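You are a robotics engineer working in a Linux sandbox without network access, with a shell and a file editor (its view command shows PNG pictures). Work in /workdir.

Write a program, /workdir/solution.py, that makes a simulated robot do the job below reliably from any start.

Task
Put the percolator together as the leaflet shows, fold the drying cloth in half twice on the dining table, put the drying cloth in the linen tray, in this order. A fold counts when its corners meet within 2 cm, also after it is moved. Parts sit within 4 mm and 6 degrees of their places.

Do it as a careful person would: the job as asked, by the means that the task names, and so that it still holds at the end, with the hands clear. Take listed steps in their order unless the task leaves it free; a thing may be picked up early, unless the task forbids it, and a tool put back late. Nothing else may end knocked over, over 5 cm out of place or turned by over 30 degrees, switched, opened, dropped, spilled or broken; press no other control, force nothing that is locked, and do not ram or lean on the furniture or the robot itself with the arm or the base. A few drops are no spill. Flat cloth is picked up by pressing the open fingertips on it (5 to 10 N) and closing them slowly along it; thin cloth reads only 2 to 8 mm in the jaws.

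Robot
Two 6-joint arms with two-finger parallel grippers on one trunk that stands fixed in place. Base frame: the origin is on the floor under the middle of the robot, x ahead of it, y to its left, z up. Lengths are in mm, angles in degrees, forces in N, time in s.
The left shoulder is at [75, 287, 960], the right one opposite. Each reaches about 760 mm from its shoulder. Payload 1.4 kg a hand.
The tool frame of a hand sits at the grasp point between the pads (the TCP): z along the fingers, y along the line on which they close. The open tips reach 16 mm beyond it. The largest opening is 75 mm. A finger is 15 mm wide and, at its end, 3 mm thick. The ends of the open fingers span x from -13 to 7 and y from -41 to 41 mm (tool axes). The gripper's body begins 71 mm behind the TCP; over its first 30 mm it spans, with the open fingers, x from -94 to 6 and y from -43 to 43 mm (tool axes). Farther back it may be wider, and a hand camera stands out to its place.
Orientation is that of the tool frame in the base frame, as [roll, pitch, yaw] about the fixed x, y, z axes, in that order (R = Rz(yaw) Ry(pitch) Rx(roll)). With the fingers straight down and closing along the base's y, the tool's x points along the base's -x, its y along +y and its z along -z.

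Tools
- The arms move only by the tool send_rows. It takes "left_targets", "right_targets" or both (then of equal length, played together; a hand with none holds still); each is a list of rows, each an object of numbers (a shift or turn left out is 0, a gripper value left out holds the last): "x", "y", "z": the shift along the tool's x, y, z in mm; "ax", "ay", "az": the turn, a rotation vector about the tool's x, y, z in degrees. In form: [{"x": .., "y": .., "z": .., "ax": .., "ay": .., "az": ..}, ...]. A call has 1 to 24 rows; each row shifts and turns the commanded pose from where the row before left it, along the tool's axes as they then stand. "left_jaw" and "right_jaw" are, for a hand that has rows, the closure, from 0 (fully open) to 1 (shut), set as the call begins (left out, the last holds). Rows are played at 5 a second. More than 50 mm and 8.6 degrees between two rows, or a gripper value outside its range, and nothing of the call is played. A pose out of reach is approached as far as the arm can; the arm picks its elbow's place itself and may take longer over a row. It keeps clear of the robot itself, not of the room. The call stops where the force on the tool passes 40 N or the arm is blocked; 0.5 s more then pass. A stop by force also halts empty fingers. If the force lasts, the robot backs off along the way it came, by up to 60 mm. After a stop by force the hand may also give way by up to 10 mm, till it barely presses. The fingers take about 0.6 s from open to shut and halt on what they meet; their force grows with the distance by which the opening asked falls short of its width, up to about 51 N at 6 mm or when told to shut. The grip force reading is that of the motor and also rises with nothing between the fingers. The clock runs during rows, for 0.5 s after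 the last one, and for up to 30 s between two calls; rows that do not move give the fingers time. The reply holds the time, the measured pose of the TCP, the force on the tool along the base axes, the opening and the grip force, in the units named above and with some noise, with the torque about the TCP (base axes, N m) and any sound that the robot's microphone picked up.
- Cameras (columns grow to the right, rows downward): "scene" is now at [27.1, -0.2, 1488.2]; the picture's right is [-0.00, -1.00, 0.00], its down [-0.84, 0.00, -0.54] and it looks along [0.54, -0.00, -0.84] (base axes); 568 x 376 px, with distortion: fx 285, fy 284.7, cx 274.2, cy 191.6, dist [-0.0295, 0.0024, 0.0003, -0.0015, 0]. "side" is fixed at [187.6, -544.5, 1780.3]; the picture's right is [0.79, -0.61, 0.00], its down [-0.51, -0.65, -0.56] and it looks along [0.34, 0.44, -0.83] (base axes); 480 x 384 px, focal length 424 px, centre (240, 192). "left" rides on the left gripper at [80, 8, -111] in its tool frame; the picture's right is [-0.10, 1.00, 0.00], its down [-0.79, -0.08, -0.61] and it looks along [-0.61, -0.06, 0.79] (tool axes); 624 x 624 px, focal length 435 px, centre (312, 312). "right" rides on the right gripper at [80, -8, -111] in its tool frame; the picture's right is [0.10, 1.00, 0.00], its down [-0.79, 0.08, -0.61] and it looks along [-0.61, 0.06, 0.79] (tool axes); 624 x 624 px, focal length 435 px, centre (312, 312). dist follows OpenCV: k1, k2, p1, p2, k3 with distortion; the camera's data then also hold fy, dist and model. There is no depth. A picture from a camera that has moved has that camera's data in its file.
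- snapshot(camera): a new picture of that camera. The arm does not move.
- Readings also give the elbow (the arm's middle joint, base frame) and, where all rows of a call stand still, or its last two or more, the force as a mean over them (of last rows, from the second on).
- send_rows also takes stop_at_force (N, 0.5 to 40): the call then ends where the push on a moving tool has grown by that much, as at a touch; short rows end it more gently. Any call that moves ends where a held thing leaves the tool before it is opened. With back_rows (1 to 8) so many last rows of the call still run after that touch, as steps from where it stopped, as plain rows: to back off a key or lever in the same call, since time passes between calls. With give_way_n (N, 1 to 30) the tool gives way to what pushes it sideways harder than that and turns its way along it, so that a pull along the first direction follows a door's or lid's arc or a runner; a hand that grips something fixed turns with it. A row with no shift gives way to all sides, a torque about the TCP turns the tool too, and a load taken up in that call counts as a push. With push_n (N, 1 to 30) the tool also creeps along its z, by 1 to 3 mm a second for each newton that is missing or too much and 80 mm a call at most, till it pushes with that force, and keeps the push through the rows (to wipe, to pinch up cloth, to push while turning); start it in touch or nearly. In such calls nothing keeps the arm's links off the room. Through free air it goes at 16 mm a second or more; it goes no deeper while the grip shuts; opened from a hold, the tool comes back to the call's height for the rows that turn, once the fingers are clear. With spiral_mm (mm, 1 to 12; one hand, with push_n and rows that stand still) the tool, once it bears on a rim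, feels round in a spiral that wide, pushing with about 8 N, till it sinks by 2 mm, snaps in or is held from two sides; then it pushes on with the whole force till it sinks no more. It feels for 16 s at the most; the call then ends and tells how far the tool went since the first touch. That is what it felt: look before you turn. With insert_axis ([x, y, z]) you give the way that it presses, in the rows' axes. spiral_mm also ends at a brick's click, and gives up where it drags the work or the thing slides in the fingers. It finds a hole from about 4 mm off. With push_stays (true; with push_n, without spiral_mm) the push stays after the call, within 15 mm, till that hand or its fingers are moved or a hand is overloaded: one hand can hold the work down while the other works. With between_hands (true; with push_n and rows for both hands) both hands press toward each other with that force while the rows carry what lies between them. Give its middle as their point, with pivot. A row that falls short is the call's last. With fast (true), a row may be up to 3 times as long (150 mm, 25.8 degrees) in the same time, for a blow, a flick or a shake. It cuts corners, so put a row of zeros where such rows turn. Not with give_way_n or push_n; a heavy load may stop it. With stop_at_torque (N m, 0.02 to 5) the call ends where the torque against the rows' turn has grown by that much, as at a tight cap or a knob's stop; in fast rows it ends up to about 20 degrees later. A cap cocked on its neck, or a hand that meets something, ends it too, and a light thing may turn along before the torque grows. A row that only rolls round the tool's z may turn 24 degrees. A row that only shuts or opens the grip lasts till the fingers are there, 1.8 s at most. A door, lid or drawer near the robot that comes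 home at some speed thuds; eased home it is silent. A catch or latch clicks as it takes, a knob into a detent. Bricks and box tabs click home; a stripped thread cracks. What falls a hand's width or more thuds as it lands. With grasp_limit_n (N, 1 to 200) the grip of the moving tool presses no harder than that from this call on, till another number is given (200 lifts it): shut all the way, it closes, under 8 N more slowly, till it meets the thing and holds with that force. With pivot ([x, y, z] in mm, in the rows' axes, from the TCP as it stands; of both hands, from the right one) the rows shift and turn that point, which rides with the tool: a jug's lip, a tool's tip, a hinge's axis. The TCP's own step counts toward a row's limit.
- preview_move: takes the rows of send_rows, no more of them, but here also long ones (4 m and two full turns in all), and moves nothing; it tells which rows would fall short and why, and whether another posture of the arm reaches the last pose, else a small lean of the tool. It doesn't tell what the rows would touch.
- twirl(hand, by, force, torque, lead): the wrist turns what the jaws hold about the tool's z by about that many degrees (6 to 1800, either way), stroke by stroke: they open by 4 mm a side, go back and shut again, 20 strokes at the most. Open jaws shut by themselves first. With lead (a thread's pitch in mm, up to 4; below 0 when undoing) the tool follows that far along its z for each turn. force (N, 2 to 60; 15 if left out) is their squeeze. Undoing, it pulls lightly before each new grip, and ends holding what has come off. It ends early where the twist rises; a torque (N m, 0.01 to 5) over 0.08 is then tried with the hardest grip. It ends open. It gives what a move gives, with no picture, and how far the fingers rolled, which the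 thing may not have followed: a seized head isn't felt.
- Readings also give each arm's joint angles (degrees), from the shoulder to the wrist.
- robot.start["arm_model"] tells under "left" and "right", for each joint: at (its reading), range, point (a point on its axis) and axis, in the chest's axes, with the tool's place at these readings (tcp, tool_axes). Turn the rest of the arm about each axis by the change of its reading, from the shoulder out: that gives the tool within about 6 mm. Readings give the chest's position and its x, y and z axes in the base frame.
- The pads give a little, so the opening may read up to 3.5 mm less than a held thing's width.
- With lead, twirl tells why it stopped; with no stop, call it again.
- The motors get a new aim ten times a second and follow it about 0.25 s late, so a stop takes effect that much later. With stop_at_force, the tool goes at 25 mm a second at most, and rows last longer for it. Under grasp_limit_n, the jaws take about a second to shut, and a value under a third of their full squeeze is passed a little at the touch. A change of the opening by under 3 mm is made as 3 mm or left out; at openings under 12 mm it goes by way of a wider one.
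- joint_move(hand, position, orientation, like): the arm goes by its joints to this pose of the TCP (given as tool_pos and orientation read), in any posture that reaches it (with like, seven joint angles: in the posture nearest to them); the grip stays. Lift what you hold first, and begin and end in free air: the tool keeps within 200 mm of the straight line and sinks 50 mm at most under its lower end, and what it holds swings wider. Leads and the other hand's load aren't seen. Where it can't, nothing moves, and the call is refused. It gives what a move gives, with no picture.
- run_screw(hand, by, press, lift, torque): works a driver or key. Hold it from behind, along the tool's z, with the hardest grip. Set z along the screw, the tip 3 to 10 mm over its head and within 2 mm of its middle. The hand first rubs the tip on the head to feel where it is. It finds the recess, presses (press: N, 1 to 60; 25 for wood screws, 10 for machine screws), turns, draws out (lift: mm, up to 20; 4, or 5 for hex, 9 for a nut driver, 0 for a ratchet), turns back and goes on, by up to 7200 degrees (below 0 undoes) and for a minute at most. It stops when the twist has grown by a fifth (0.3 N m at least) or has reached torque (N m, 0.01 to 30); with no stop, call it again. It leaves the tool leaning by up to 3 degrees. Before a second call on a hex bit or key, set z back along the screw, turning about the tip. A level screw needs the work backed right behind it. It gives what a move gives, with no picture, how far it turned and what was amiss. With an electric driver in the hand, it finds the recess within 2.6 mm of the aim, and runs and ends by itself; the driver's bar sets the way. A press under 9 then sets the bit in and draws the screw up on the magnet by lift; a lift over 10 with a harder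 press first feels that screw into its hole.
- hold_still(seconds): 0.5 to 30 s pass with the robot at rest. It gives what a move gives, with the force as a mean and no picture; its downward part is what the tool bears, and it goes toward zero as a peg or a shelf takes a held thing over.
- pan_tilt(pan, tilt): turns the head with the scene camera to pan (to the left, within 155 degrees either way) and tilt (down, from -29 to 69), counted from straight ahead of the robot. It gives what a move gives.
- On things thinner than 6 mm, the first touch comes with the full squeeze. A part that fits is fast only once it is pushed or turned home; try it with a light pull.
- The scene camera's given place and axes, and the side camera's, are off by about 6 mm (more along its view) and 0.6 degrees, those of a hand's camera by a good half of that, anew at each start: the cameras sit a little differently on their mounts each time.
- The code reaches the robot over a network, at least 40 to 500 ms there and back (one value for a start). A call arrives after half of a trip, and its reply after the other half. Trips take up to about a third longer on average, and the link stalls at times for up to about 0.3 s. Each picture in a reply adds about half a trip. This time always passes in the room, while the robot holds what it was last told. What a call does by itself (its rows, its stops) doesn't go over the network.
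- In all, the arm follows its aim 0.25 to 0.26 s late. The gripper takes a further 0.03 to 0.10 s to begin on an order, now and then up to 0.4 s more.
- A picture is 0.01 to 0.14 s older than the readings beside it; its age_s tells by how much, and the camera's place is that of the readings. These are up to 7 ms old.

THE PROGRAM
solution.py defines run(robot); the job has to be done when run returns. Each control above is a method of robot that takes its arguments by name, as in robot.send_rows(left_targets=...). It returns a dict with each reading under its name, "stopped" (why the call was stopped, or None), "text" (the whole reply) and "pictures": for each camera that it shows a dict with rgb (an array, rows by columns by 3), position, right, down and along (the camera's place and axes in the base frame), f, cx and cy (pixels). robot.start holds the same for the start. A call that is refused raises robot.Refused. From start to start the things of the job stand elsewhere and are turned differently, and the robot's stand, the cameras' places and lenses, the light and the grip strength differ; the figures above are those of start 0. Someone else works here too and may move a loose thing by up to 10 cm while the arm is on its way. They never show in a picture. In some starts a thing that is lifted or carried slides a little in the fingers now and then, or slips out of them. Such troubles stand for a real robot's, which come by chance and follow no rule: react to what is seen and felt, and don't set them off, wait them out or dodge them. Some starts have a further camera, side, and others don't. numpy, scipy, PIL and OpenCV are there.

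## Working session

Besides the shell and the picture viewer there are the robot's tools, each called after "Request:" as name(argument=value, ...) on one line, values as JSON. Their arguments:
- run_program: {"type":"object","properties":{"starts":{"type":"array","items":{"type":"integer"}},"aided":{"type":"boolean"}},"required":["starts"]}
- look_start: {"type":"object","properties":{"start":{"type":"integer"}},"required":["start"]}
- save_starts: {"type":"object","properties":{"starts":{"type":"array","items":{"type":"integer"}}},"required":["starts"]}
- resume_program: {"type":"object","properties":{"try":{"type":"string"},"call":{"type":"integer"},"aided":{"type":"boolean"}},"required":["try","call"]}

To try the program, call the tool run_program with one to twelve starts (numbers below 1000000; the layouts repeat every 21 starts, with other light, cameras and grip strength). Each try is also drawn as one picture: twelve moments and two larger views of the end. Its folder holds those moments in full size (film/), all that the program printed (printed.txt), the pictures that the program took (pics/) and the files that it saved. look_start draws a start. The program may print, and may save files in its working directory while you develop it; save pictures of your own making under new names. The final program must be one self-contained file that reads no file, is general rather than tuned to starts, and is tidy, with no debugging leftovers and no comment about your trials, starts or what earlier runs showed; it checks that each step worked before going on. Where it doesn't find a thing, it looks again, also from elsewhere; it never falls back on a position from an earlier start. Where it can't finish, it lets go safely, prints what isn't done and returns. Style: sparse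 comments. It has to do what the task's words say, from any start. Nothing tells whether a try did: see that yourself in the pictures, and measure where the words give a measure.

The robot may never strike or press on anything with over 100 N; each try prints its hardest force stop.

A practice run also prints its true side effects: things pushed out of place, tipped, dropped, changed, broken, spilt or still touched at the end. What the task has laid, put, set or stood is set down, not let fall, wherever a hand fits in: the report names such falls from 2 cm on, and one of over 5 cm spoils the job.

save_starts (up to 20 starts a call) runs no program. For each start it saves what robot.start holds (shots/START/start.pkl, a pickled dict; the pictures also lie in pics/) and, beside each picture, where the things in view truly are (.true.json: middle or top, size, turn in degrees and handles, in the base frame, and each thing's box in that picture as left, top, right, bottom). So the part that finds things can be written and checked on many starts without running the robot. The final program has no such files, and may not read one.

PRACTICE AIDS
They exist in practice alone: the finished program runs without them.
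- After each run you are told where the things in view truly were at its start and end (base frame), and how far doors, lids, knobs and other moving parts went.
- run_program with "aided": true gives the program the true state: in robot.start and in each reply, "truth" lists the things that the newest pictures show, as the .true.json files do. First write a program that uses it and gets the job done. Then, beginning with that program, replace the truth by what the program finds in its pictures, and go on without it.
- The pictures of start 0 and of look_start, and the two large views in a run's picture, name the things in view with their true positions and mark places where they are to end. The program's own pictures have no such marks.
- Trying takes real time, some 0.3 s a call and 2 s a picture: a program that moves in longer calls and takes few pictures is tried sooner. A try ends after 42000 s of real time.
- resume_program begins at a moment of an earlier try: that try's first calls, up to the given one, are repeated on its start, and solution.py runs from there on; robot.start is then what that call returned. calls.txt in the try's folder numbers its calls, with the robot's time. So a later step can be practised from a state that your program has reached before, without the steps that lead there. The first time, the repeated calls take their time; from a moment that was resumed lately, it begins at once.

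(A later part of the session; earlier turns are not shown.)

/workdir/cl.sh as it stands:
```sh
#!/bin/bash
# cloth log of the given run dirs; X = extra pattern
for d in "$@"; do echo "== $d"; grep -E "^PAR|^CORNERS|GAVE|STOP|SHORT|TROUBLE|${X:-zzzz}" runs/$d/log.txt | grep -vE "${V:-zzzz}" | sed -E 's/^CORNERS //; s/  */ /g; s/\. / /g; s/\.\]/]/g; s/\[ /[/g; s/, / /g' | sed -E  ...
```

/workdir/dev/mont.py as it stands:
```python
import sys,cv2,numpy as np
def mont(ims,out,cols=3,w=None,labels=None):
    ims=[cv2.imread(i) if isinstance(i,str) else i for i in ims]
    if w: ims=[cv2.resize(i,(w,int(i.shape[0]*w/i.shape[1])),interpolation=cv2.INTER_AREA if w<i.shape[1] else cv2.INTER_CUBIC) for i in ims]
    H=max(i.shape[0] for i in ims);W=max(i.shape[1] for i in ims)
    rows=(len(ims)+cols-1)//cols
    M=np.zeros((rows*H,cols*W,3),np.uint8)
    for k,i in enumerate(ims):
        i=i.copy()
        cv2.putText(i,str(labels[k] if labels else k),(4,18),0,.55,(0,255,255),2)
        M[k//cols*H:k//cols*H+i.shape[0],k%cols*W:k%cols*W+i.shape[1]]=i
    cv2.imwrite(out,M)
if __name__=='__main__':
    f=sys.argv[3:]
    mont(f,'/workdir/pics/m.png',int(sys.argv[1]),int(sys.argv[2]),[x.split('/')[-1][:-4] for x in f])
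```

View /workdir/pics/m.png

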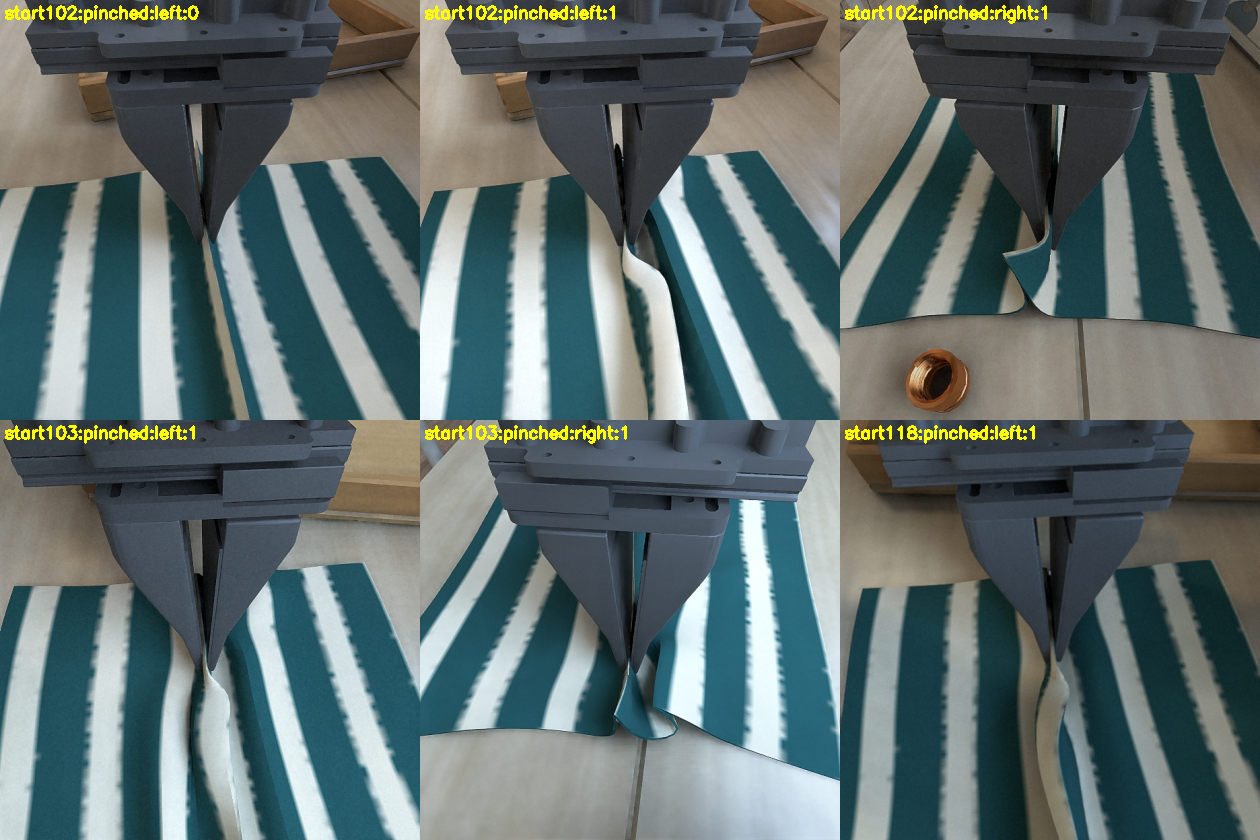

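```bash
cd /workdir/dev && sed -n '/^class Cloth/,/^class [A-Z][a-z]*[(:]/p' src/b_vision.py | head -150; grep -n "^class \|^def " src/*.py | grep -v a_debug
```

```text
class Cloth(Flat):
    """The drying cloth, or the part of it that lies on top. Its stripes run along its y; they and its ends are wavy."""

    HALF = np.array([140.5, 201.5])
    STRIPES = np.clip(38.5 * np.arange(8)[:, None] - [152.1, 130.6], -138.7, None)
    WAVE = np.arange(-200, 201, 40), [-2.5, 0, 2.6, 2.4, 2.2, 5.6, 9.1, 7.3, 2.5, 0.6, 3.2]
    BOW = STRIPES.mean(1), [-0.5, 2.3, 7.3, 10.3, 8.6, 6.5, 6, 4.5]
    CORNER = np.array([140.7, -199.3, 0])

    def unwaved(self, x, y):
        return x - np.interp(y + 0.156 * x, *self.WAVE), y - np.interp(x, *self.BOW)

    def dark(self, x, y):
        x, y = self.unwaved(x, y)
        return ((self.STRIPES[:, 0] < x[..., None]) & (x[..., None] < self.STRIPES[:, 1])).any(-1) & (np.abs(y) < self.HALF[1])

    def edges(self, eye, step):
        """Points and tangents round the bands that are being fitted, clockwise."""
        points = []
        for (near, far), ends in itertools.product(self.bands, (-1, 1)):
            side, end = far if ends > 0 else near, ends * self.HALF[1]
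            points += [(side, y, 0, -ends, 0) for y in np.arange(-180, 191, 10)]
            points += [(x, end + np.interp(x, *self.BOW), ends, 0, 0) for x in np.arange(near + 5, far - 4, 3)]
        x, y, *tangents = np.array([point for point in points if self.span[0] < point[1] < self.span[1]]).T
        return np.c_[x + np.interp(y + 0.156 * x, *self.WAVE), y, self.height + 0 * x], np.array(tangents).T

    def align(self, view, covers, prior, mask, errors, bands, span=(-250, 250), height=1.0):
        """Fit these bands to a mask. Gives the share of their edges that are in place."""
        self.bands, self.span, self.height = bands, span, height
        field = np.float32(distance_transform_edt(1 - mask) - distance_transform_edt(mask))
        field -= 0.5 * np.sign(field) + 1.0
        for error in errors:
            outline = Outline(view, self, covers)
            if len(outline.points) < 16:
                return 0.0
            pixels, normals, motion, twist = outline.projected()
            moves = np.einsum("nk,nkt->nt", normals, motion)
            scale = norm(moves[:, :3])
            offsets = sample(field, pixels[None])[0] / scale
            weights = np.sqrt(min(1, 30 / len(pixels)) / (error ** 2 + offsets ** 2))
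            self.belief.update(prior, moves * (weights / scale)[:, None] @ twist, offsets * weights)
        return np.mean(np.abs(offsets) < 2.5)

    def fit(self, view, covers):
        """Fit the open cloth to a picture, by its outline and then by its stripes."""
        teal, hull, prior = view.teal(), np.zeros(view.size[::-1], np.uint8), self.belief.save()
        pixels = np.argwhere(teal)[:, ::-1]
        pixels = pixels[(np.abs((view.cast(pixels) - self.pose()[0]) @ self.pose()[1])[:, :2] < self.HALF + 60).all(1)]
        if len(pixels) < 500:
            return 0.0
        cv2.fillPoly(hull, [cv2.convexHull(np.int32(pixels))], 1)
        self.align(view, covers, prior, hull, (12, 8, 5, 4), [self.STRIPES.ravel()[[0, -1]]])
        match = self.align(view, covers, prior, teal, (3, 2, 1.2, 1.2), self.STRIPES)
        if match < MATCH:
            self.belief.restore(prior)
        return match

    def strays(self, view):
        """The share of the dark stripes in a picture that lies beside the open cloth's place."""
        p, R = self.pose()
        beyond = (np.abs((view.cloth() - p) @ R)[:, :2] - self.HALF).max(1)
        return np.sum((beyond > 18) & (beyond < 110)) / (np.sum(beyond < 110) + 500)

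    def flanks(self, view, tip):
        """How much cloth lies flat on either side of a pinch, by how far the stripes have been drawn in."""
        (p, R), shifts = self.pose(), np.arange(4, 66)
        middle = (tip - p) @ R * [1, 1, 0]
        for side in (-1, 1):
            points = middle + grid(side * np.arange(22, 140, 2), np.arange(-30, 41, 5), [2]).reshape(1, -1, 3)
            pixels = view.project(p + points @ R.T)
            seen = view.shows(pixels, 2) & (sample(view.free(), pixels) > 0.9)
            x, y = np.broadcast_arrays(points[seen, 0] + side * shifts[:, None], points[seen, 1])
            agreement = (self.dark(x, y) == (sample(np.float32(view.teal()), pixels)[seen] > 0.5)).mean(1)
            yield self.HALF[0] - side * middle[0] - shifts[(agreement - 0.0008 * np.abs(shifts - 20)).argmax()]

    def flap_marks(self, half, height):
        """Points round the free corner that lies on top: of the far half (1) after one fold, of the near (-1) after two."""
        points = grid(np.arange(-115, 30, 4), np.arange(-30, 100, 6), [height]).reshape(-1, 3)
        return points, np.where(self.dark(*(half * (points + self.CORNER)).T[:2]), 1.0, -1.0)

    def fit_flap(self, view, covers, half, corner, yaw, height):
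        """Fit the layer on top, from a guess at its free corner. Gives that corner, the layer's axes and the match."""
        self.put(corner - rot(UP * yaw * DEG) @ self.CORNER, yaw + 90 * (1 - half), 6)
        bands = self.STRIPES[4:] if half > 0 else self.STRIPES[:3]
        match = self.align(view, covers, self.belief.save(), view.teal(), (4, 3, 2, 1.2, 1.2), bands,
                           sorted([-250 * half, -105 * half]), height)
        return self.at(*half * self.CORNER), rot(UP * heading(half * self.pose()[1][:, 0]) * DEG), match


class Tray(Flat):
src/a_core.py:17:class Trouble(Exception):
src/a_core.py:21:def rot(vector):
src/a_core.py:25:def rotvec(matrix):
src/a_core.py:29:def norm(v):
src/a_core.py:33:def unit(v):
src/a_core.py:37:def skew(v):
src/a_core.py:41:def heading(v):
src/a_core.py:45:def level(yaw):
src/a_core.py:49:def grid(*axes):
src/a_core.py:53:def polyline(corners, step):
src/a_core.py:58:def facing(yaw, pitch, spin=0.0):
src/a_core.py:64:def twists(point, axes):
src/a_core.py:69:class Belief:
src/a_core.py:114:class Arm:
src/a_core.py:249:def picture_pose(picture):
src/b_vision.py:3:class Shape:
src/b_vision.py:87:class Part:
src/b_vision.py:139:class Flat:
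src/b_vision.py:162:class Cloth(Flat):
src/b_vision.py:251:class Tray(Flat):
src/b_vision.py:276:class Leaflet:
src/b_vision.py:304:class Fingers:
src/b_vision.py:346:class View:
src/b_vision.py:475:def sample(image, pixels, how=cv2.INTER_LINEAR):
src/b_vision.py:479:class Outline:
src/b_vision.py:534:def refine(belief, prior, outlines, reaches):
src/b_vision.py:541:def track(view, bodies, covers, lock=True):
src/c_room.py:3:def box_distance(points, middle, half, yaw=0.0):
src/c_room.py:8:def hand_balls(arm, width):
src/c_room.py:21:class Room:
src/d_drive.py:3:def between(start, goal, step, turn=7.5, count=1):
src/d_drive.py:10:class Driver:
src/e_find.py:7:class Finder(Driver):
src/f_assemble.py:18:def grip_place(name, foot, R):
src/f_assemble.py:22:def jaw_gap(name):
src/f_assemble.py:26:def held_pitch(part):
src/f_assemble.py:30:class Assembler(Finder):
src/g_fold.py:3:class Folder(Assembler):
src/y_run.py:3:class Job(Folder):
src/y_run.py:21:def run(robot):
```

```bash
cd /workdir/dev && cat src/a_core.py src/y_run.py
```

```text
"""Put the percolator together, fold the drying cloth twice and lay it in the linen tray."""
import itertools
from collections import namedtuple

import cv2
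import numpy as np
from scipy.ndimage import distance_transform_edt
from scipy.spatial.transform import Rotation

TABLE = 750.0
EYE = np.eye(3)
UP = EYE[2]
DEG = np.pi / 180
MATCH = 0.5


class Trouble(Exception):
    """A step has failed."""


def rot(vector):
    return Rotation.from_rotvec(np.reshape(vector, (-1, 3))).as_matrix().reshape(np.shape(vector) + (3,))


def rotvec(matrix):
    return Rotation.from_matrix(np.reshape(matrix, (-1, 3, 3))).as_rotvec().reshape(np.shape(matrix)[:-1])


def norm(v):
    return np.linalg.norm(v, axis=-1)


def unit(v):
    return v / (norm(v)[..., None] + 1e-12)


def skew(v):
    return np.cross(EYE, v)


def heading(v):
    return np.arctan2(v[..., 1], v[..., 0]) / DEG


def level(yaw):
    return np.stack([np.cos(yaw * DEG), np.sin(yaw * DEG), 0.0 * yaw], -1)


def grid(*axes):
    return np.stack(np.meshgrid(*axes, indexing="ij"), -1).astype(float)


def polyline(corners, step):
    corners = np.array(corners, float)
    return np.vstack([np.linspace(a, b, int(norm(b - a) / step) + 2) for a, b in zip(corners, corners[1:])])


def facing(yaw, pitch, spin=0.0):
    """Tool axes with the fingers leaning out from straight down by pitch, toward yaw."""
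    turns = [rot(np.multiply.outer(angle, axis) * DEG) for angle, axis in ((yaw, UP), (180.0 - pitch, EYE[1]), (spin, UP))]
    return turns[0] @ turns[1] @ turns[2]


def twists(point, axes):
    """Twists (v, w) of shifts along, and of turns about, three axes through a point."""
    return np.block([[axes, skew(point) @ axes], [np.zeros((3, 3)), axes]])


class Belief:
    """One Gaussian over all that is uncertain: arm errors, camera errors and the places of things."""

    def __init__(self):
        self.mean, self.cov, self.index = np.zeros(0), np.zeros((0, 0)), {}

    def __getitem__(self, name):
        return self.mean[self.index[name]]

    def reset(self, name, mean, spread):
        if name not in self.index:
            self.index[name] = slice(len(self.mean), len(self.mean) + len(spread))
            self.mean, self.cov = np.pad(self.mean, (0, len(spread))), np.pad(self.cov, (0, len(spread)))
        i = self.index[name]
        self.mean[i] = mean
        self.cov[i, :] = self.cov[:, i] = 0
        self.cov[i, i] = np.diag(np.square(spread))

    def loosen(self, names, spread):
        """Allow for a change that these blocks have all made alike."""
        change = sum(self.place(name, np.diag(spread)) for name in names)
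        self.cov = self.cov + change.T @ change

    def place(self, name, block):
        """Widen the derivatives by one block to derivatives by the whole state."""
        whole = np.zeros((len(block), len(self.mean)))
        whole[:, self.index[name]] = block
        return whole

    def save(self):
        return self.mean.copy(), self.cov.copy()

    def restore(self, saved):
        self.mean, self.cov = saved[0].copy(), saved[1].copy()

    def update(self, prior, rows, misses):
        """One Gauss-Newton step from the prior; rows and misses are in standard deviations."""
        mean, cov = prior
        basis, rows = np.linalg.qr(rows)
        misses = basis.T @ misses + rows @ (self.mean - mean)
        gain = np.linalg.solve(rows @ cov @ rows.T + np.eye(len(rows)), rows @ cov).T
        keep = np.eye(len(mean)) - gain @ rows
        self.mean, self.cov = mean + gain @ misses, keep @ cov @ keep.T + gain @ gain.T


class Arm:
    """Kinematics of one arm, and where its tool truly is."""

    JOINTS = [0, 1, 3, 4, 5, 6]
    MASSES = np.triu(np.tile([1.2, 1.0, 0.4, 0.4, 0.7], (5, 1)))
    ERRORS = np.r_[np.array([0.9, 0.3, 0.35, 4.0, 2.4, 2.2]) * DEG,      # zero points
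                   np.array([0.05, 0.04, 0.27, 0.9, 0.5]) * DEG,         # sag per N m
                   np.full(5, 0.15 * DEG),                               # backlash
                   20, 6, 3.5, 0.4 * DEG, 0.6 * DEG,                     # place of the base
                   0.8, 0.8, 0.8,                                        # link lengths
                   4, 4, 4,                                              # drift as the elbow straightens
                   1.2, 1.2, 1.2, np.full(3, 0.3 * DEG)]                 # seat of the hand
    SOFTNESS = np.array([0.7, 0.72, 0.75, 4.8, 4.3, 4.5]) * DEG           # give per N m
    PLAY = np.r_[np.array([0.09, 0.015, 0.025, 0.04, 0.07, 0.04]) * DEG, 0.2, 0.2, 0.2]

    def __init__(self, side, start, belief):
        self.side, self.belief = side, belief
        self.mirror = 1 if side == "right" else -1
        model, chest = start["arm_model"][side], np.array(start["chest position"])
        self.zero = np.array(model["at"])[self.JOINTS] * DEG
        self.limits = (np.array(model["range"])[self.JOINTS] + [[3, -3], [3, -3], [12, -3], [3, -3], [4, -4], [4, -4]]).T * DEG
        self.points = np.array(model["point"])[self.JOINTS] + chest
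        self.axes = unit(np.array(model["axis"])[self.JOINTS])
        self.skews = [skew(axis) for axis in self.axes]
        self.tcp = np.array(model["tcp"]) + chest
        self.tcp_axes = rot(rotvec(np.array(model["tool_axes"]).T))
        self.base = self.points[0]
        self.read(start)
        p, R = picture_pose(start["pictures"][side])
        self.mount = (p - self.p) @ self.R, self.R.T @ R
        self.aim, self.load = (self.p, self.R), None
        belief.reset(side, 0, self.ERRORS)
        belief.reset(side + " play", 0, self.PLAY)
        belief.reset(side + " mount", 0, [4, 3.5, 4.5] + [0.35 * DEG] * 3)
        # Over the middle of the table, the readings are off by degrees but only by a few millimetres.
        for offset in ([330, 0, 830], [440, 110, 830], [440, -110, 830]):
            chain, (basis, _) = self.errors(self.solve(self.base * [1, 1, 0] + offset, facing(0, 5))[0])
            belief.update(belief.save(), belief.place(side, (basis[:, :3] + np.cross(basis[:, 3:], chain[0])).T / 4), np.zeros(3))
        self.first_doubt = belief.cov[belief.index[side], belief.index[side]].copy()

    def doubt(self):
        """Trust what has been learned about this arm a little less."""
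        block = self.belief.index[self.side]
        self.belief.cov[block, block] += 0.1 * self.first_doubt

    def read(self, reply):
        self.p = np.array(reply[self.side + "_tool_pos"])
        self.R = Rotation.from_euler("xyz", reply[self.side + "_orientation"], degrees=True).as_matrix()
        self.q = np.array(reply[self.side + "_joint angles"])[self.JOINTS] * DEG
        self.width = reply[self.side + "_gripper_width"]
        self.force = np.array(reply[self.side + "_ft_force"])
        self.basis = self.errors(self.q)[1]

    def chain(self, q):
        """Tool place, tool axes, joint axes and joint points for a batch of joint angles."""
        R, shift, axes, points = np.broadcast_to(EYE, q.shape[:-1] + (3, 3)), 0, [], []
        for i, K in enumerate(self.skews):
            axes.append(R @ self.axes[i])
            points.append(R @ self.points[i] + shift)
            angle = (q[..., i] - self.zero[i])[..., None, None]
            R = R @ (EYE + np.sin(angle) * K + (1 - np.cos(angle)) * (K @ K))
            shift = points[-1] - R @ self.points[i]
        return R @ self.tcp + shift, R @ self.tcp_axes, np.stack(axes, -2), np.stack(points, -2)

    def errors(self, q):
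        """The chain at these joint angles, and the tool's twists per unit of each arm error and of play."""
        p, R, axes, points = chain = self.chain(q)
        joints = np.concatenate([np.cross(points, axes), axes], -1)
        centres = np.concatenate([(points[..., 1:3, :] + points[..., 2:4, :]) / 2, points[..., 4:, :],
                                  (p + R @ [-40, 0, -90])[..., None, :]], -2)
        levers = self.MASSES @ centres - self.MASSES.sum(1)[:, None] * points[..., 1:, :]
        torque = -0.00981 * np.cross(axes[..., 1:, :], levers)[..., 2:]
        links = unit(np.diff(points[..., 1:5, :], axis=-2)) @ np.eye(3, 6)
        base = np.broadcast_to(twists(self.base, EYE).T, joints.shape)
        drift = np.eye(3, 6) * np.maximum(1.5 - q[..., 2, None, None] / (60 * DEG), 0) ** 3
        loaded, tool = joints[..., 1:, :], R.swapaxes(-1, -2)
        seat = [tool @ np.eye(3, 6), np.concatenate([np.cross(p[..., None, :], tool), tool], -1)]
        return chain, (np.concatenate([joints, loaded * torque, loaded * np.tanh(torque / 0.05), base[..., :5, :], links, drift, *seat], -2),
                       np.concatenate([joints, base[..., :3, :]], -2))

    def corrected(self, p, R, basis):
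        twist = self.belief[self.side] @ basis[0] + self.belief[self.side + " play"] @ basis[1]
        return p + twist[..., :3] + np.cross(twist[..., 3:], p), rot(twist[..., 3:]) @ R

    def pose(self):
        return self.corrected(self.p, self.R, self.basis)

    def tip(self):
        p, R = self.pose()
        return p + 16 * R[:, 2]

    def twist(self):
        return self.belief.place(self.side, self.basis[0].T) + self.belief.place(self.side + " play", self.basis[1].T)

    def true_chain(self, q):
        chain, basis = self.errors(q)
        return self.corrected(*chain[:2], basis) + chain[2:]

    def solve(self, p, R, lever=200.0):
        """Joint angles for a batch of true poses, and by how much they miss; a short lever lets the tool lean."""
        p, R = np.broadcast_arrays(np.asarray(p, float)[..., None], R)
        p = p[..., 0]
        q = np.zeros(p.shape[:-1] + (6,)) + np.array([0, 30, 90, 45, 90, 0]) * DEG
        q[..., 0] = heading(p - 150 * R[..., 2] - self.base) * DEG * self.axes[0, 2]
        for k in range(24):
            p0, R0, axes, points = self.true_chain(q) if k > 5 else self.chain(q)
            miss = np.concatenate([p - p0, lever * rotvec(R @ R0.swapaxes(-1, -2))], -1)[..., None]
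            if k > 5 and np.abs(miss).max() < 0.03:
                break
            J = np.concatenate([np.cross(axes, p0[..., None, :] - points), lever * axes], -1)
            pull = (J @ miss)[..., 0]
            J = J * ~((q <= self.limits[0]) & (pull < 0) | (q >= self.limits[1]) & (pull > 0))[..., None]
            step = np.linalg.solve(J @ J.swapaxes(-1, -2) + 100 * np.eye(6), J @ miss)[..., 0]
            q = np.clip(q + step / np.maximum(1, np.abs(step).max(-1, keepdims=True) / 0.35), *self.limits)
        return q, norm(miss[..., 0])

    def stance(self, tip, R):
        """The pose nearest to these tool axes in which the fingertips reach this place."""
        for _ in range(2):
            R = self.true_chain(self.solve(tip - 16 * R[..., 2], R, lever=25)[0])[1]
        return tip - 16 * R[..., 2], R

    def lead(self, force):
        """The shift and turn of the command that make the fingertips press with this force where they are."""
        p, R, axes, points = self.chain(self.q)
        led_p, led_R = self.chain(self.q + self.SOFTNESS * (np.cross(axes, self.tip() - points) @ force) / 1000)[:2]
        return led_p - p, led_R @ R.T

    def reading_for(self, p, R):
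        """What the readings say when the tool is truly at these poses."""
        chain, basis = self.errors(self.solve(p, R)[0])
        true_p, true_R = self.corrected(*chain[:2], basis)
        return p + chain[0] - true_p, chain[1] @ true_R.swapaxes(-1, -2) @ R


def picture_pose(picture):
    axes = np.array([picture["right"], picture["down"], picture["along"]], float).T
    return np.array(picture["position"], float), rot(rotvec(axes))


class Job(Folder):
    """The whole job, step by step."""

    def build(self):
        self.survey()
        if PAR("fake", 0): self.parts["lid"].put([0, 0, 108], 1, self.parts["pot"]); self.parts["knob"].put([0, 0, 37.4], 1, self.parts["lid"]); return  #D
        self.assemble()
        KEEP(self, "assembled")  #D

    def withdraw(self):
        """Set down what the hands hold and take them clear."""
        if self.right.load:
            self.recover(self.right.load)
        self.release_cloth()
        for arm in self.arms.values():
            self.park(arm)


def run(robot):
    NOTE(robot.start); _LOG[2] = 0; NEXTPAR(robot)  #D
    job = Job(robot)
    steps = [(job.build, "put the percolator together"), (job.fold, "fold the cloth twice"), (job.stow, "put the cloth in the tray")]
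    try:
        while steps:
            steps[0][0]()
            steps.pop(0)
        print("Done.")
    except (Trouble, robot.Refused) as trouble:
        LOG("GAVE UP", trouble)  #D
        print(f"Stopped: {trouble}. Not done: {'; '.join(words for _, words in steps)}.")
    try:
        job.withdraw()
    except (Trouble, robot.Refused) as trouble:
        print(f"The hands could not be parked: {trouble}.")
```

```bash
cd /workdir/dev && cat q20.py q19.py lib.py; ls ../runs | awk -F_ '$1>=96' | tr '\n' ' '
```

```text
import glob,pickle,json,sys,time
for _f in sorted(glob.glob('/workdir/dev/src_103/[a-y]_*.py')): exec(compile(open(_f).read(),_f,'exec'))
src=open('/workdir/dev/lib.py').read(); exec(src[src.index('def at('):])
import re
np.set_printoptions(precision=0)
def flanks(self,view,tip):
    (p,R),lengths=self.pose(),[]
    x0,y0,_=(tip-p)@R; shifts=np.arange(4,66)
    for side in (-1,1):
        points=grid(x0+side*np.arange(22,140,2),y0+np.arange(-30,41,5),[2]).reshape(1,-1,3)
        pixels=view.project(p+points@R.T); seen=view.shows(pixels,2)&(sample(view.free(),pixels)>0.9)
        teal,(x,y,_)=sample(np.float32(view.teal()),pixels)[seen]>.5,points[seen].T
        agree=(self.dark(x+side*shifts[:,None],y+0*shifts[:,None])==teal).mean(1)
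        k=(agree-0.0008*np.abs(shifts-20)).argmax(); lengths.append((self.HALF[0]-shifts[k]-side*x0,agree[k]))
    return np.array(lengths).T
for d in sorted(glob.glob('/workdir/runs/099_*')+glob.glob('/workdir/runs/10[03]_*')):
    txt=open(d+'/log.txt').read()
    for m in re.finditer(r'CORNERS (\d+) pinched.* rel \[\[(-?\d+).* 43 \[(-?\d+)',txt):
        c=int(m[1]); out=[]
        for k,side in ((c,'right'),(c-1,'left')):
            j,v=at(d.split('/')[-1],k); L,a=flanks(j.cloth,v,j.arms[side].tip()); out.append(f'{side[0]} {L} d{L[0]-L[1]:4.0f} {(a*100).round()}')
        s=re.search(r'strip.* rel \[\[(-?\d+).* 43 \[(-?\d+)',txt[m.end():])
        print(d[-12:],m[2],m[3],*out,s and (s[1],s[2]))
from q18 import *
W=np.eye(6,3)
for r,D in DATA.items():
    for d in D:
        q=d['q']/DEG; B=d['B']
        B['hinge2']=W*max(0,(80-q[2])/50)**2;  B['hinge3']=W*max(0,(90-q[2])/60)**3; B['e20']=W*np.exp((30-q[2])/20)
        B['c3']=B['z3']+np.c_[[4.1,0,0,0,0,0]]; B['c4']=B['z4']+np.c_[[0,1.3,0,0,0,0]]+0.27*B['z0']
K=['z0','z1','z2','c3','c4','z5','g1','g2','g3','g4','g5','bl','wt','wr','len']
f0,S0=evidence(K+['hinge2']); print(round(f0),{k:round(v,2) for k,v in S0.items()})
for add in (['hinge3'],['e20'],['hinge2','tt'],['hinge2','tr'],['hinge2','tt','tr'],['hinge2','tcp3','tcp4']):
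    f,S=evidence(K+add,start=S0); print(add,round(f-f0),{k:round(v,2) for k,v in S.items()},flush=True)
import glob,pickle,json,sys,time
for _f in sorted(glob.glob('/workdir/dev/src/[a-y]_*.py')): exec(compile(open(_f).read(),_f,'exec'))
sys.path.insert(0,'/workdir/dev')
from mont import mont
np.set_printoptions(suppress=True,precision=2,linewidth=170)
NAMES={'coffee pot':'pot','pump stem':'stem','copper spring':'spring','coffee filter cup':'cup','spreader plate':'plate','coffee pot lid':'lid','amber knob':'knob'}
def things(st):
    T={}
    for f in glob.glob(f'/workdir/shots/{st}/pics/*.true.json'):
        for t in json.load(open(f))['things']: T[NAMES.get(t['name'],t['name'])]=t
    return T
def start(st): return pickle.load(open(f'/workdir/shots/{st}/start.pkl','rb'))
def draw(view,bodies,covers,k=1):
    im=cv2.resize(view.rgb[...,::-1],None,fx=k,fy=k,interpolation=cv2.INTER_CUBIC)
    for b in bodies:
        o=Outline(view,b,covers if b.name!='fingers' else [])
        if len(o.points):
            for x in o.projected()[0]: cv2.circle(im,tuple(np.int32(((x+.5)*k-.5)*16)),10,(0,0,255),-1,shift=4)
    return im
def at(run,call,cls=None):
    """state just before a snapshot was processed, and its view"""
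    d=glob.glob(f'/workdir/runs/{run}')[0]; st,cam,pic,T=_load(f'{d}/s{call:03d}.pkl'); cls=cls or globals().get('Job') or globals().get('Folder') or Assembler; j=cls.__new__(cls); vars(j).update(st)
    for f in j.fingers.values(): f.__init__(f.arm)
    S=sorted(glob.glob(d+'/s[0-9]*.pkl')); P=[p for p in sorted(glob.glob(d+'/pics/*.png')) if '/000_' not in p][-len(S):]
    pic['rgb']=cv2.imread(P[S.index(f'{d}/s{call:03d}.pkl')])[...,::-1]; j.T=T
    return j,View(pic,cam,j.belief,j.arms.get(cam))
096_start16 097_start32 098_start32 099_start66 099_start69 099_start73 099_start76 099_start79 099_start82 100_start104 100_start88 100_start93 100_start94 100_start97 100_start99 101_start94 102_start94 103_start100 103_start101 103_start102 103_start103 103_start114 103_start118 103_start120 103_start90 104_start102 104_start103 104_start118 
```

```bash
cd /workdir/dev && python3 q20.py; cd ..; for d in runs/099_* runs/100_* runs/103_*; do echo -n "$(basename $d): "; grep -E "CORNERS [0-9]+ (turned|folded|RESULT)" $d/log.txt | sed -E 's/CORNERS [0-9]+ //; s/ O \[[^]]*\]//; s/ L \[.*//; s/, / /g' | tr '\n' '|'; echo; done
```

```text
/099_start66 -234 -239 r [122. 112.] d  10 [97. 94.] l [121. 114.] d   8 [97. 94.] ('-6', '-4')
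/099_start69 -236 -239 r [120. 117.] d   2 [95. 97.] l [121. 114.] d   7 [95. 92.] ('-3', '-2')
/099_start73 -237 -239 r [119. 117.] d   3 [96. 94.] l [121. 114.] d   8 [96. 94.] ('-1', '-2')
/099_start76 -241 -200 r [120. 116.] d   3 [96. 91.] l [103. 105.] d  -3 [89. 86.] ('-7', '-8')
/099_start79 -235 -237 r [119. 117.] d   2 [96. 95.] l [121. 114.] d   7 [95. 94.] ('-2', '-7')
/099_start82 -236 -237 r [119. 117.] d   2 [96. 96.] l [121. 115.] d   6 [96. 95.] ('-7', '1')
100_start104 -243 -241 r [123. 121.] d   3 [97. 96.] l [122. 117.] d   4 [97. 93.] ('-1', '-3')
/100_start88 -242 -245 r [124. 120.] d   4 [96. 95.] l [125. 119.] d   6 [97. 95.] ('-2', '0')
/100_start93 -242 -238 r [123. 120.] d   3 [97. 96.] l [122. 117.] d   4 [97. 92.] ('-1', '-5')
/100_start94 -237 -239 r [118. 116.] d   3 [97. 95.] l [121. 114.] d   7 [96. 94.] ('-2', '-5')
/100_start97 -242 -241 r [124. 119.] d   5 [97. 94.] l [122. 120.] d   3 [98. 92.] ('-2', '-5')
/100_start99 -242 -238 r [122. 119.] d   4 [97. 93.] l [121. 118.] d   4 [97. 94.] ('-3', '0')
103_start100 -240 -242 r [123. 119.] d   5 [97. 95.] l [125. 117.] d   7 [97. 95.] ('-1', '-2')
103_start101 -236 -239 r [119. 116.] d   3 [95. 94.] l [120. 114.] d   6 [95. 92.] ('-4', '-4')
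103_start102 -243 -241 r [124. 120.] d   3 [97. 96.] l [124. 115.] d   8 [97. 92.] None
103_start102 -186 -243 r [ 88. 108.] d -20 [88. 94.] l [120. 114.] d   6 [90. 93.] None
103_start103 -243 -238 r [123. 119.] d   3 [97. 96.] l [122. 118.] d   4 [96. 93.] None
103_start103 -242 -239 r [123. 120.] d   4 [96. 95.] l [122. 119.] d   3 [96. 91.] None
103_start103 -241 -190 r [120. 115.] d   5 [96. 90.] l [101.  97.] d   4 [88. 81.] None
103_start118 -220 -237 r [123.  98.] d  25 [97. 83.] l [120. 114.] d   6 [97. 94.] ('15', '-8')
103_start120 -241 -240 r [121. 119.] d   1 [97. 96.] l [123. 116.] d   7 [97. 94.] ('-6', '0')
099_start66: turned spread 147 rel [[-7 -8 -2] [-2 116 77] [1 114 74]] 43 [3 -2 -3]|folded spread 14 rel [[-7 -12 -2] [-3 -12 -1] [0 -10 2]] 43 [3 2 3]|RESULT spread 26 rel [[13 -9 -2] [13 -5 0] [-5 9 2]] 43 [-18 14 2]|
099_start69: turned spread 151 rel [[-3 -8 -2] [-1 121 76] [3 115 76]] 43 [4 -6 0]|folded spread 10 rel [[-4 -9 -2] [-3 1 1] [-3 -5 5]] 43 [0 -6 4]|RESULT spread 17 rel [[11 -8 -2] [-1 -3 1] [-2 1 3]] 43 [-1 4 2]|
099_start73: turned spread 149 rel [[-3 -6 -2] [-3 119 80] [0 114 80]] 43 [3 -5 0]|folded spread 9 rel [[-3 -8 -2] [-2 -2 1] [-1 -7 2]] 43 [1 -5 1]|folded spread 21 rel [[-4 -8 -2] [-2 -2 1] [8 8 3]] 43 [10 10 2]|folded spread 21 rel [[-4 -8 -2] [-2 -2 1] [8 8 3]] 43 [10 10 2]|RESULT spread 16 rel [[4 -4 -5] [6 -3 2] [-4 3 7]] 43 [-10 6 5]|
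099_start76: turned spread 155 rel [[-7 -3 -1] [-32 90 120] [-13 106 99]] 43 [19 16 -21]|folded spread 31 rel [[-8 -3 0] [18 -17 0] [23 0 2]] 43 [5 17 2]|RESULT spread 34 rel [[0 -5 -1] [20 22 0] [4 26 9]] 43 [-16 4 9]|
099_start79: turned spread 145 rel [[-2 -7 -2] [-6 117 74] [-3 110 76]] 43 [3 -7 2]|folded spread 10 rel [[-3 -9 -2] [-2 -3 0] [1 -6 2]] 43 [3 -3 2]|folded spread 18 rel [[-5 -8 -2] [0 -3 1] [11 -1 2]] 43 [11 2 1]|RESULT spread 45 rel [[16 -17 -1] [0 1 2] [-7 22 2]] 43 [-7 21 0]|
099_start82: turned spread 162 rel [[-8 -9 -2] [-14 133 75] [-9 122 75]] 43 [5 -11 0]|folded spread 15 rel [[-7 -12 -2] [1 -10 1] [2 -15 2]] 43 [1 -5 1]|RESULT spread 14 rel [[11 -9 -2] [11 -2 1] [9 1 2]] 43 [-2 3 1]|
100_start104: turned spread 147 rel [[-2 -7 -2] [-2 119 73] [-2 113 74]] 43 [0 -6 1]|folded spread 10 rel [[-3 -9 -2] [-2 -1 1] [-2 -8 2]] 43 [0 -7 1]|RESULT spread 8 rel [[6 0 -2] [1 1 1] [6 4 3]] 43 [5 3 2]|
100_start88: turned spread 147 rel [[-3 -9 -2] [-4 117 73] [-4 111 74]] 43 [0 -6 1]|folded spread 13 rel [[-3 -10 -2] [-2 3 1] [0 -4 3]] 43 [2 -7 2]|
100_start93: turned spread 149 rel [[-3 -8 -2] [-8 121 72] [-6 114 73]] 43 [2 -7 1]|folded spread 11 rel [[-3 -10 -2] [-5 -5 1] [0 -7 3]] 43 [5 -2 2]|
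100_start94: turned spread 146 rel [[-2 -5 -2] [-2 114 83] [-2 107 84]] 43 [0 -7 1]|folded spread 9 rel [[-3 -7 -2] [4 -3 1] [4 -6 3]] 43 [0 -3 2]|
100_start97: turned spread 152 rel [[-2 -7 -3] [-7 125 72] [-5 118 72]] 43 [2 -7 0]|folded spread 14 rel [[-3 -8 -2] [3 4 1] [4 -3 2]] 43 [1 -7 1]|
100_start99: turned spread 146 rel [[-4 -8 -2] [0 117 73] [3 113 72]] 43 [3 -4 -1]|folded spread 18 rel [[-4 -8 -1] [11 -7 2] [13 -9 4]] 43 [2 -2 2]|RESULT spread 17 rel [[3 -3 -1] [13 6 1] [11 11 3]] 43 [-2 5 2]|
103_start100: turned spread 146 rel [[-2 -8 -2] [-7 117 73] [-7 110 75]] 43 [0 -7 2]|folded spread 11 rel [[-2 -9 -2] [-2 1 1] [3 -1 3]] 43 [5 -2 2]|RESULT spread 9 rel [[9 -2 -2] [5 -3 0] [3 4 2]] 43 [-2 7 2]|
103_start101: turned spread 145 rel [[-5 -7 -2] [-9 113 79] [-5 112 76]] 43 [4 -1 -3]|folded spread 10 rel [[-4 -9 -2] [-4 -2 1] [-1 -4 2]] 43 [3 -2 1]|RESULT spread 10 rel [[8 -5 -2] [5 -6 1] [6 -2 3]] 43 [1 4 2]|
103_start102: 
103_start103: 
103_start114: 
103_start118: turned spread 152 rel [[15 -10 -2] [-19 115 78] [8 104 77]] 43 [27 -11 -1]|folded spread 22 rel [[10 -10 -2] [-12 -7 1] [-4 -8 2]] 43 [8 -1 1]|RESULT spread 16 rel [[6 5 -2] [10 -10 1] [6 -4 2]] 43 [-4 6 1]|
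103_start120: turned spread 148 rel [[-7 -8 -2] [3 121 70] [4 116 71]] 43 [1 -5 1]|folded spread 20 rel [[-7 -10 -2] [9 1 1] [10 -5 2]] 43 [1 -6 1]|RESULT spread 19 rel [[6 -6 -1] [4 9 2] [4 12 3]] 43 [0 3 1]|
103_start90: 
```

```bash
cd /workdir/dev && diff src_103/g_fold.py src/g_fold.py | cut -c1-220; cd ..; W=170 X="^cloth |^  cloth|^pinched|width" ./cl.sh 103_start103 103_start102 | grep -v "^STOP" | head -70
```

```text
80c80
<     def pinch(self):
---
>     def pinch(self, fussy):
101c101
<         for widths in PAR("stages", ((55, 41), (41, 21), (21, 10))):
---
>         for widths in PAR("stages", ((55, 41), (41, 21), (21, 21))):
106,107d105
<         PICS(self, "pinched", "left", "right", look=False)  #D
<         self.require_hold(*hands)
109,113c107,115
<         across, along, _ = ((self.view("left").cloth() - self.left.tip()) @ cloth.pose()[1]).T
<         width = np.ptp(np.percentile(np.r_[0, across[(np.abs(across) < 170) & (np.abs(along - 5) < 55)]], [0.05, 99.95]))
<         LOG("ridge", width, self.lean)  #D
<         if width < 214:
<             raise Trouble("the cloth has risen in two ridges")
---
>         flanks = [length for arm in hands for length in cloth.flanks(self.view(arm.side), arm.tip())]
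>         CORNERS(self, "pinched", False); LOG("flanks", np.array(flanks), self.lean)  #D
>         if PAR("redo", 0): _PAR["redo"] -= 1; flanks = [0]  #D
>         if fussy and min(flanks) < 109 or not all(1.2 < arm.width < 3.3 for arm in hands):
>             for width in (21, 41, 62, 75):
>                 self.squeeze(hands, width, 2)
>             self.reach(goals(25), 15)
>             PICS(self, "spread", "left", "right", look=False)  #D
>             raise Trouble("the cloth has not risen in one ridge")
334c336
<         for last in (False, False, False, True):
---
>         for left_over in range(4, -1, -1):
338c340
<                 self.pinch()
---
>                 self.pinch(fussy=left_over > 1)
344c346
<                 if last:
---
>                 if not left_over:
== 103_start103
PAR 19 {}
width 9.4 22.9
TROUBLE the pot is not where it was
width 9.4 25.3
width 16.0 25.2
width 56.9 24.1
width 21.1 24.9
width 27.7 25.1
width 28.1 25.1
cloth 2871 463.97052001953125 -74.32174682617188 256.2330627441406 402.1352844238281 0.61 [450.91 -81.27 0.01]
 cloth left 1.0 0.0 [450.88 -80.95] 0.88
 cloth left 1.0 0.0 [451.09 -81.13] 0.92
 cloth right 0.96 0.0 [451.59 -80.2 ] 0.95
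 cloth left 1.0 0.0 [451.81 -80.02] 0.93
 cloth right 0.99 0.0 [451.9 -79.55] 0.96
pinched [1.1 -1.72 0.16] 2.0 [-2.97 0.01 2.05] 2.0
358 pinched spread 473 O [575 -278 1] rel [[-243 -10 0] [-10 402 0] [-248 393 0]] 43 [-238 -9 0]
TROUBLE the cloth has risen in two ridges
cloth 2605 458.91046142578125 -74.84051513671875 249.8275909423828 395.5384826660156 0.32 [458.91 -74.84 0.04]
 cloth left 1.0 0.0 [444.63 -79.59] 3.01
 cloth left 0.48 0.0 [444.63 -79.59] 3.01
 cloth right 0.56 0.0 [445.81 -78.77] 3.02
 cloth left 0.51 0.0 [446.34 -79.27] 2.86
 cloth right 0.75 0.0 [446.46 -78.97] 2.89
pinched [0.84 0.84 2.07] 2.0 [1.12 1.18 1.64] 2.0
394 pinched spread 471 O [592 -265 1] rel [[-242 -18 0] [-25 400 0] [-264 382 0]] 43 [-239 -18 0]
TROUBLE the cloth has risen in two ridges
cloth 2536 457.9229431152344 -75.295654296875 246.4973602294922 396.7518615722656 0.31 [457.92 -75.3 0.04]
 cloth left 1.0 0.0 [442.83 -79.68] 4.23
 cloth left 0.48 0.0 [442.83 -79.68] 4.23
 cloth right 0.54 0.0 [443.71 -79.08] 4.15
 cloth left 0.46 0.0 [443.71 -79.08] 4.15
 cloth right 0.76 0.0 [443.82 -78.98] 4.14
pinched [-0.28 2.05 -1.98] 2.3 [-1.5 1.44 -0.78] 2.0
430 pinched spread 462 O [593 -253 1] rel [[-241 -31 0] [-60 394 0] [-250 370 0]] 43 [-190 -24 0]
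TROUBLE the cloth has risen in two ridges
cloth 2448 449.4987487792969 -75.97865295410156 240.6199493408203 396.0447082519531 0.1 [449.5 -75.98 0.02]
 cloth left 1.0 0.0 [431.39 -77.15] 2.49
 cloth left 0.44 0.0 [431.39 -77.15] 2.49
 cloth right 0.47 0.0 [431.39 -77.15] 2.49
 cloth left 0.34 0.0 [431.39 -77.15] 2.49
TROUBLE the cloth is not where it was
GAVE UP the cloth is not where it was
== 103_start102
PAR 18 {}
TROUBLE the stem is not where it was
width 9.0 25.3
width 16.5 24.1
width 56.4 24.8
width 21.1 24.7
width 28.4 22.2
width 28.1 24.9
cloth 3305 464.61993408203125 -8.563446044921875 398.6658935546875 255.0944061279297 0.72 [451.47 -13.13 -0.05]
 cloth left 0.99 0.0 [451.38 -13.97] -2.96
 cloth left 0.94 0.0 [449.82 -14.46] -2.71
 cloth right 0.97 0.0 [450.17 -13.55] -2.71
 cloth left 0.95 0.0 [448.57 -13.06] -2.6
 cloth right 0.99 0.0 [448.68 -12.64] -2.56
pinched [0.54 0.07 -1.99] 2.0 [-0.61 -2.03 2.63] 2.0
239 pinched spread 473 O [564 -218 1] rel [[-243 5 0] [15 402 0] [-226 407 0]] 43 [-241 5 0]
TROUBLE the cloth has risen in two ridges
cloth 2848 465.14581298828125 -10.865570068359375 397.95166015625 242.2500457763672 0.13 [465.15 -10.87 -0.04]
 cloth left 0.97 0.0 [445.03 -11.51] -4.15
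 cloth left 0.54 0.0 [446.07 -12.58] -4.43
 cloth right 0.53 0.0 [445.69 -12.09] -4.61
 cloth left 0.51 0.0 [445.52 -12.13] -4.61
 cloth right 0.57 0.0 [445.49 -11.64] -4.62
pinched [1.64 0.55 -3.89] 2.0 [0.7 -0.15 -0.48] 3.1
272 pinched spread 459 O [547 -218 1] rel [[-186 5 0] [49 399 0] [-194 407 0]] 43 [-243 8 0]
```

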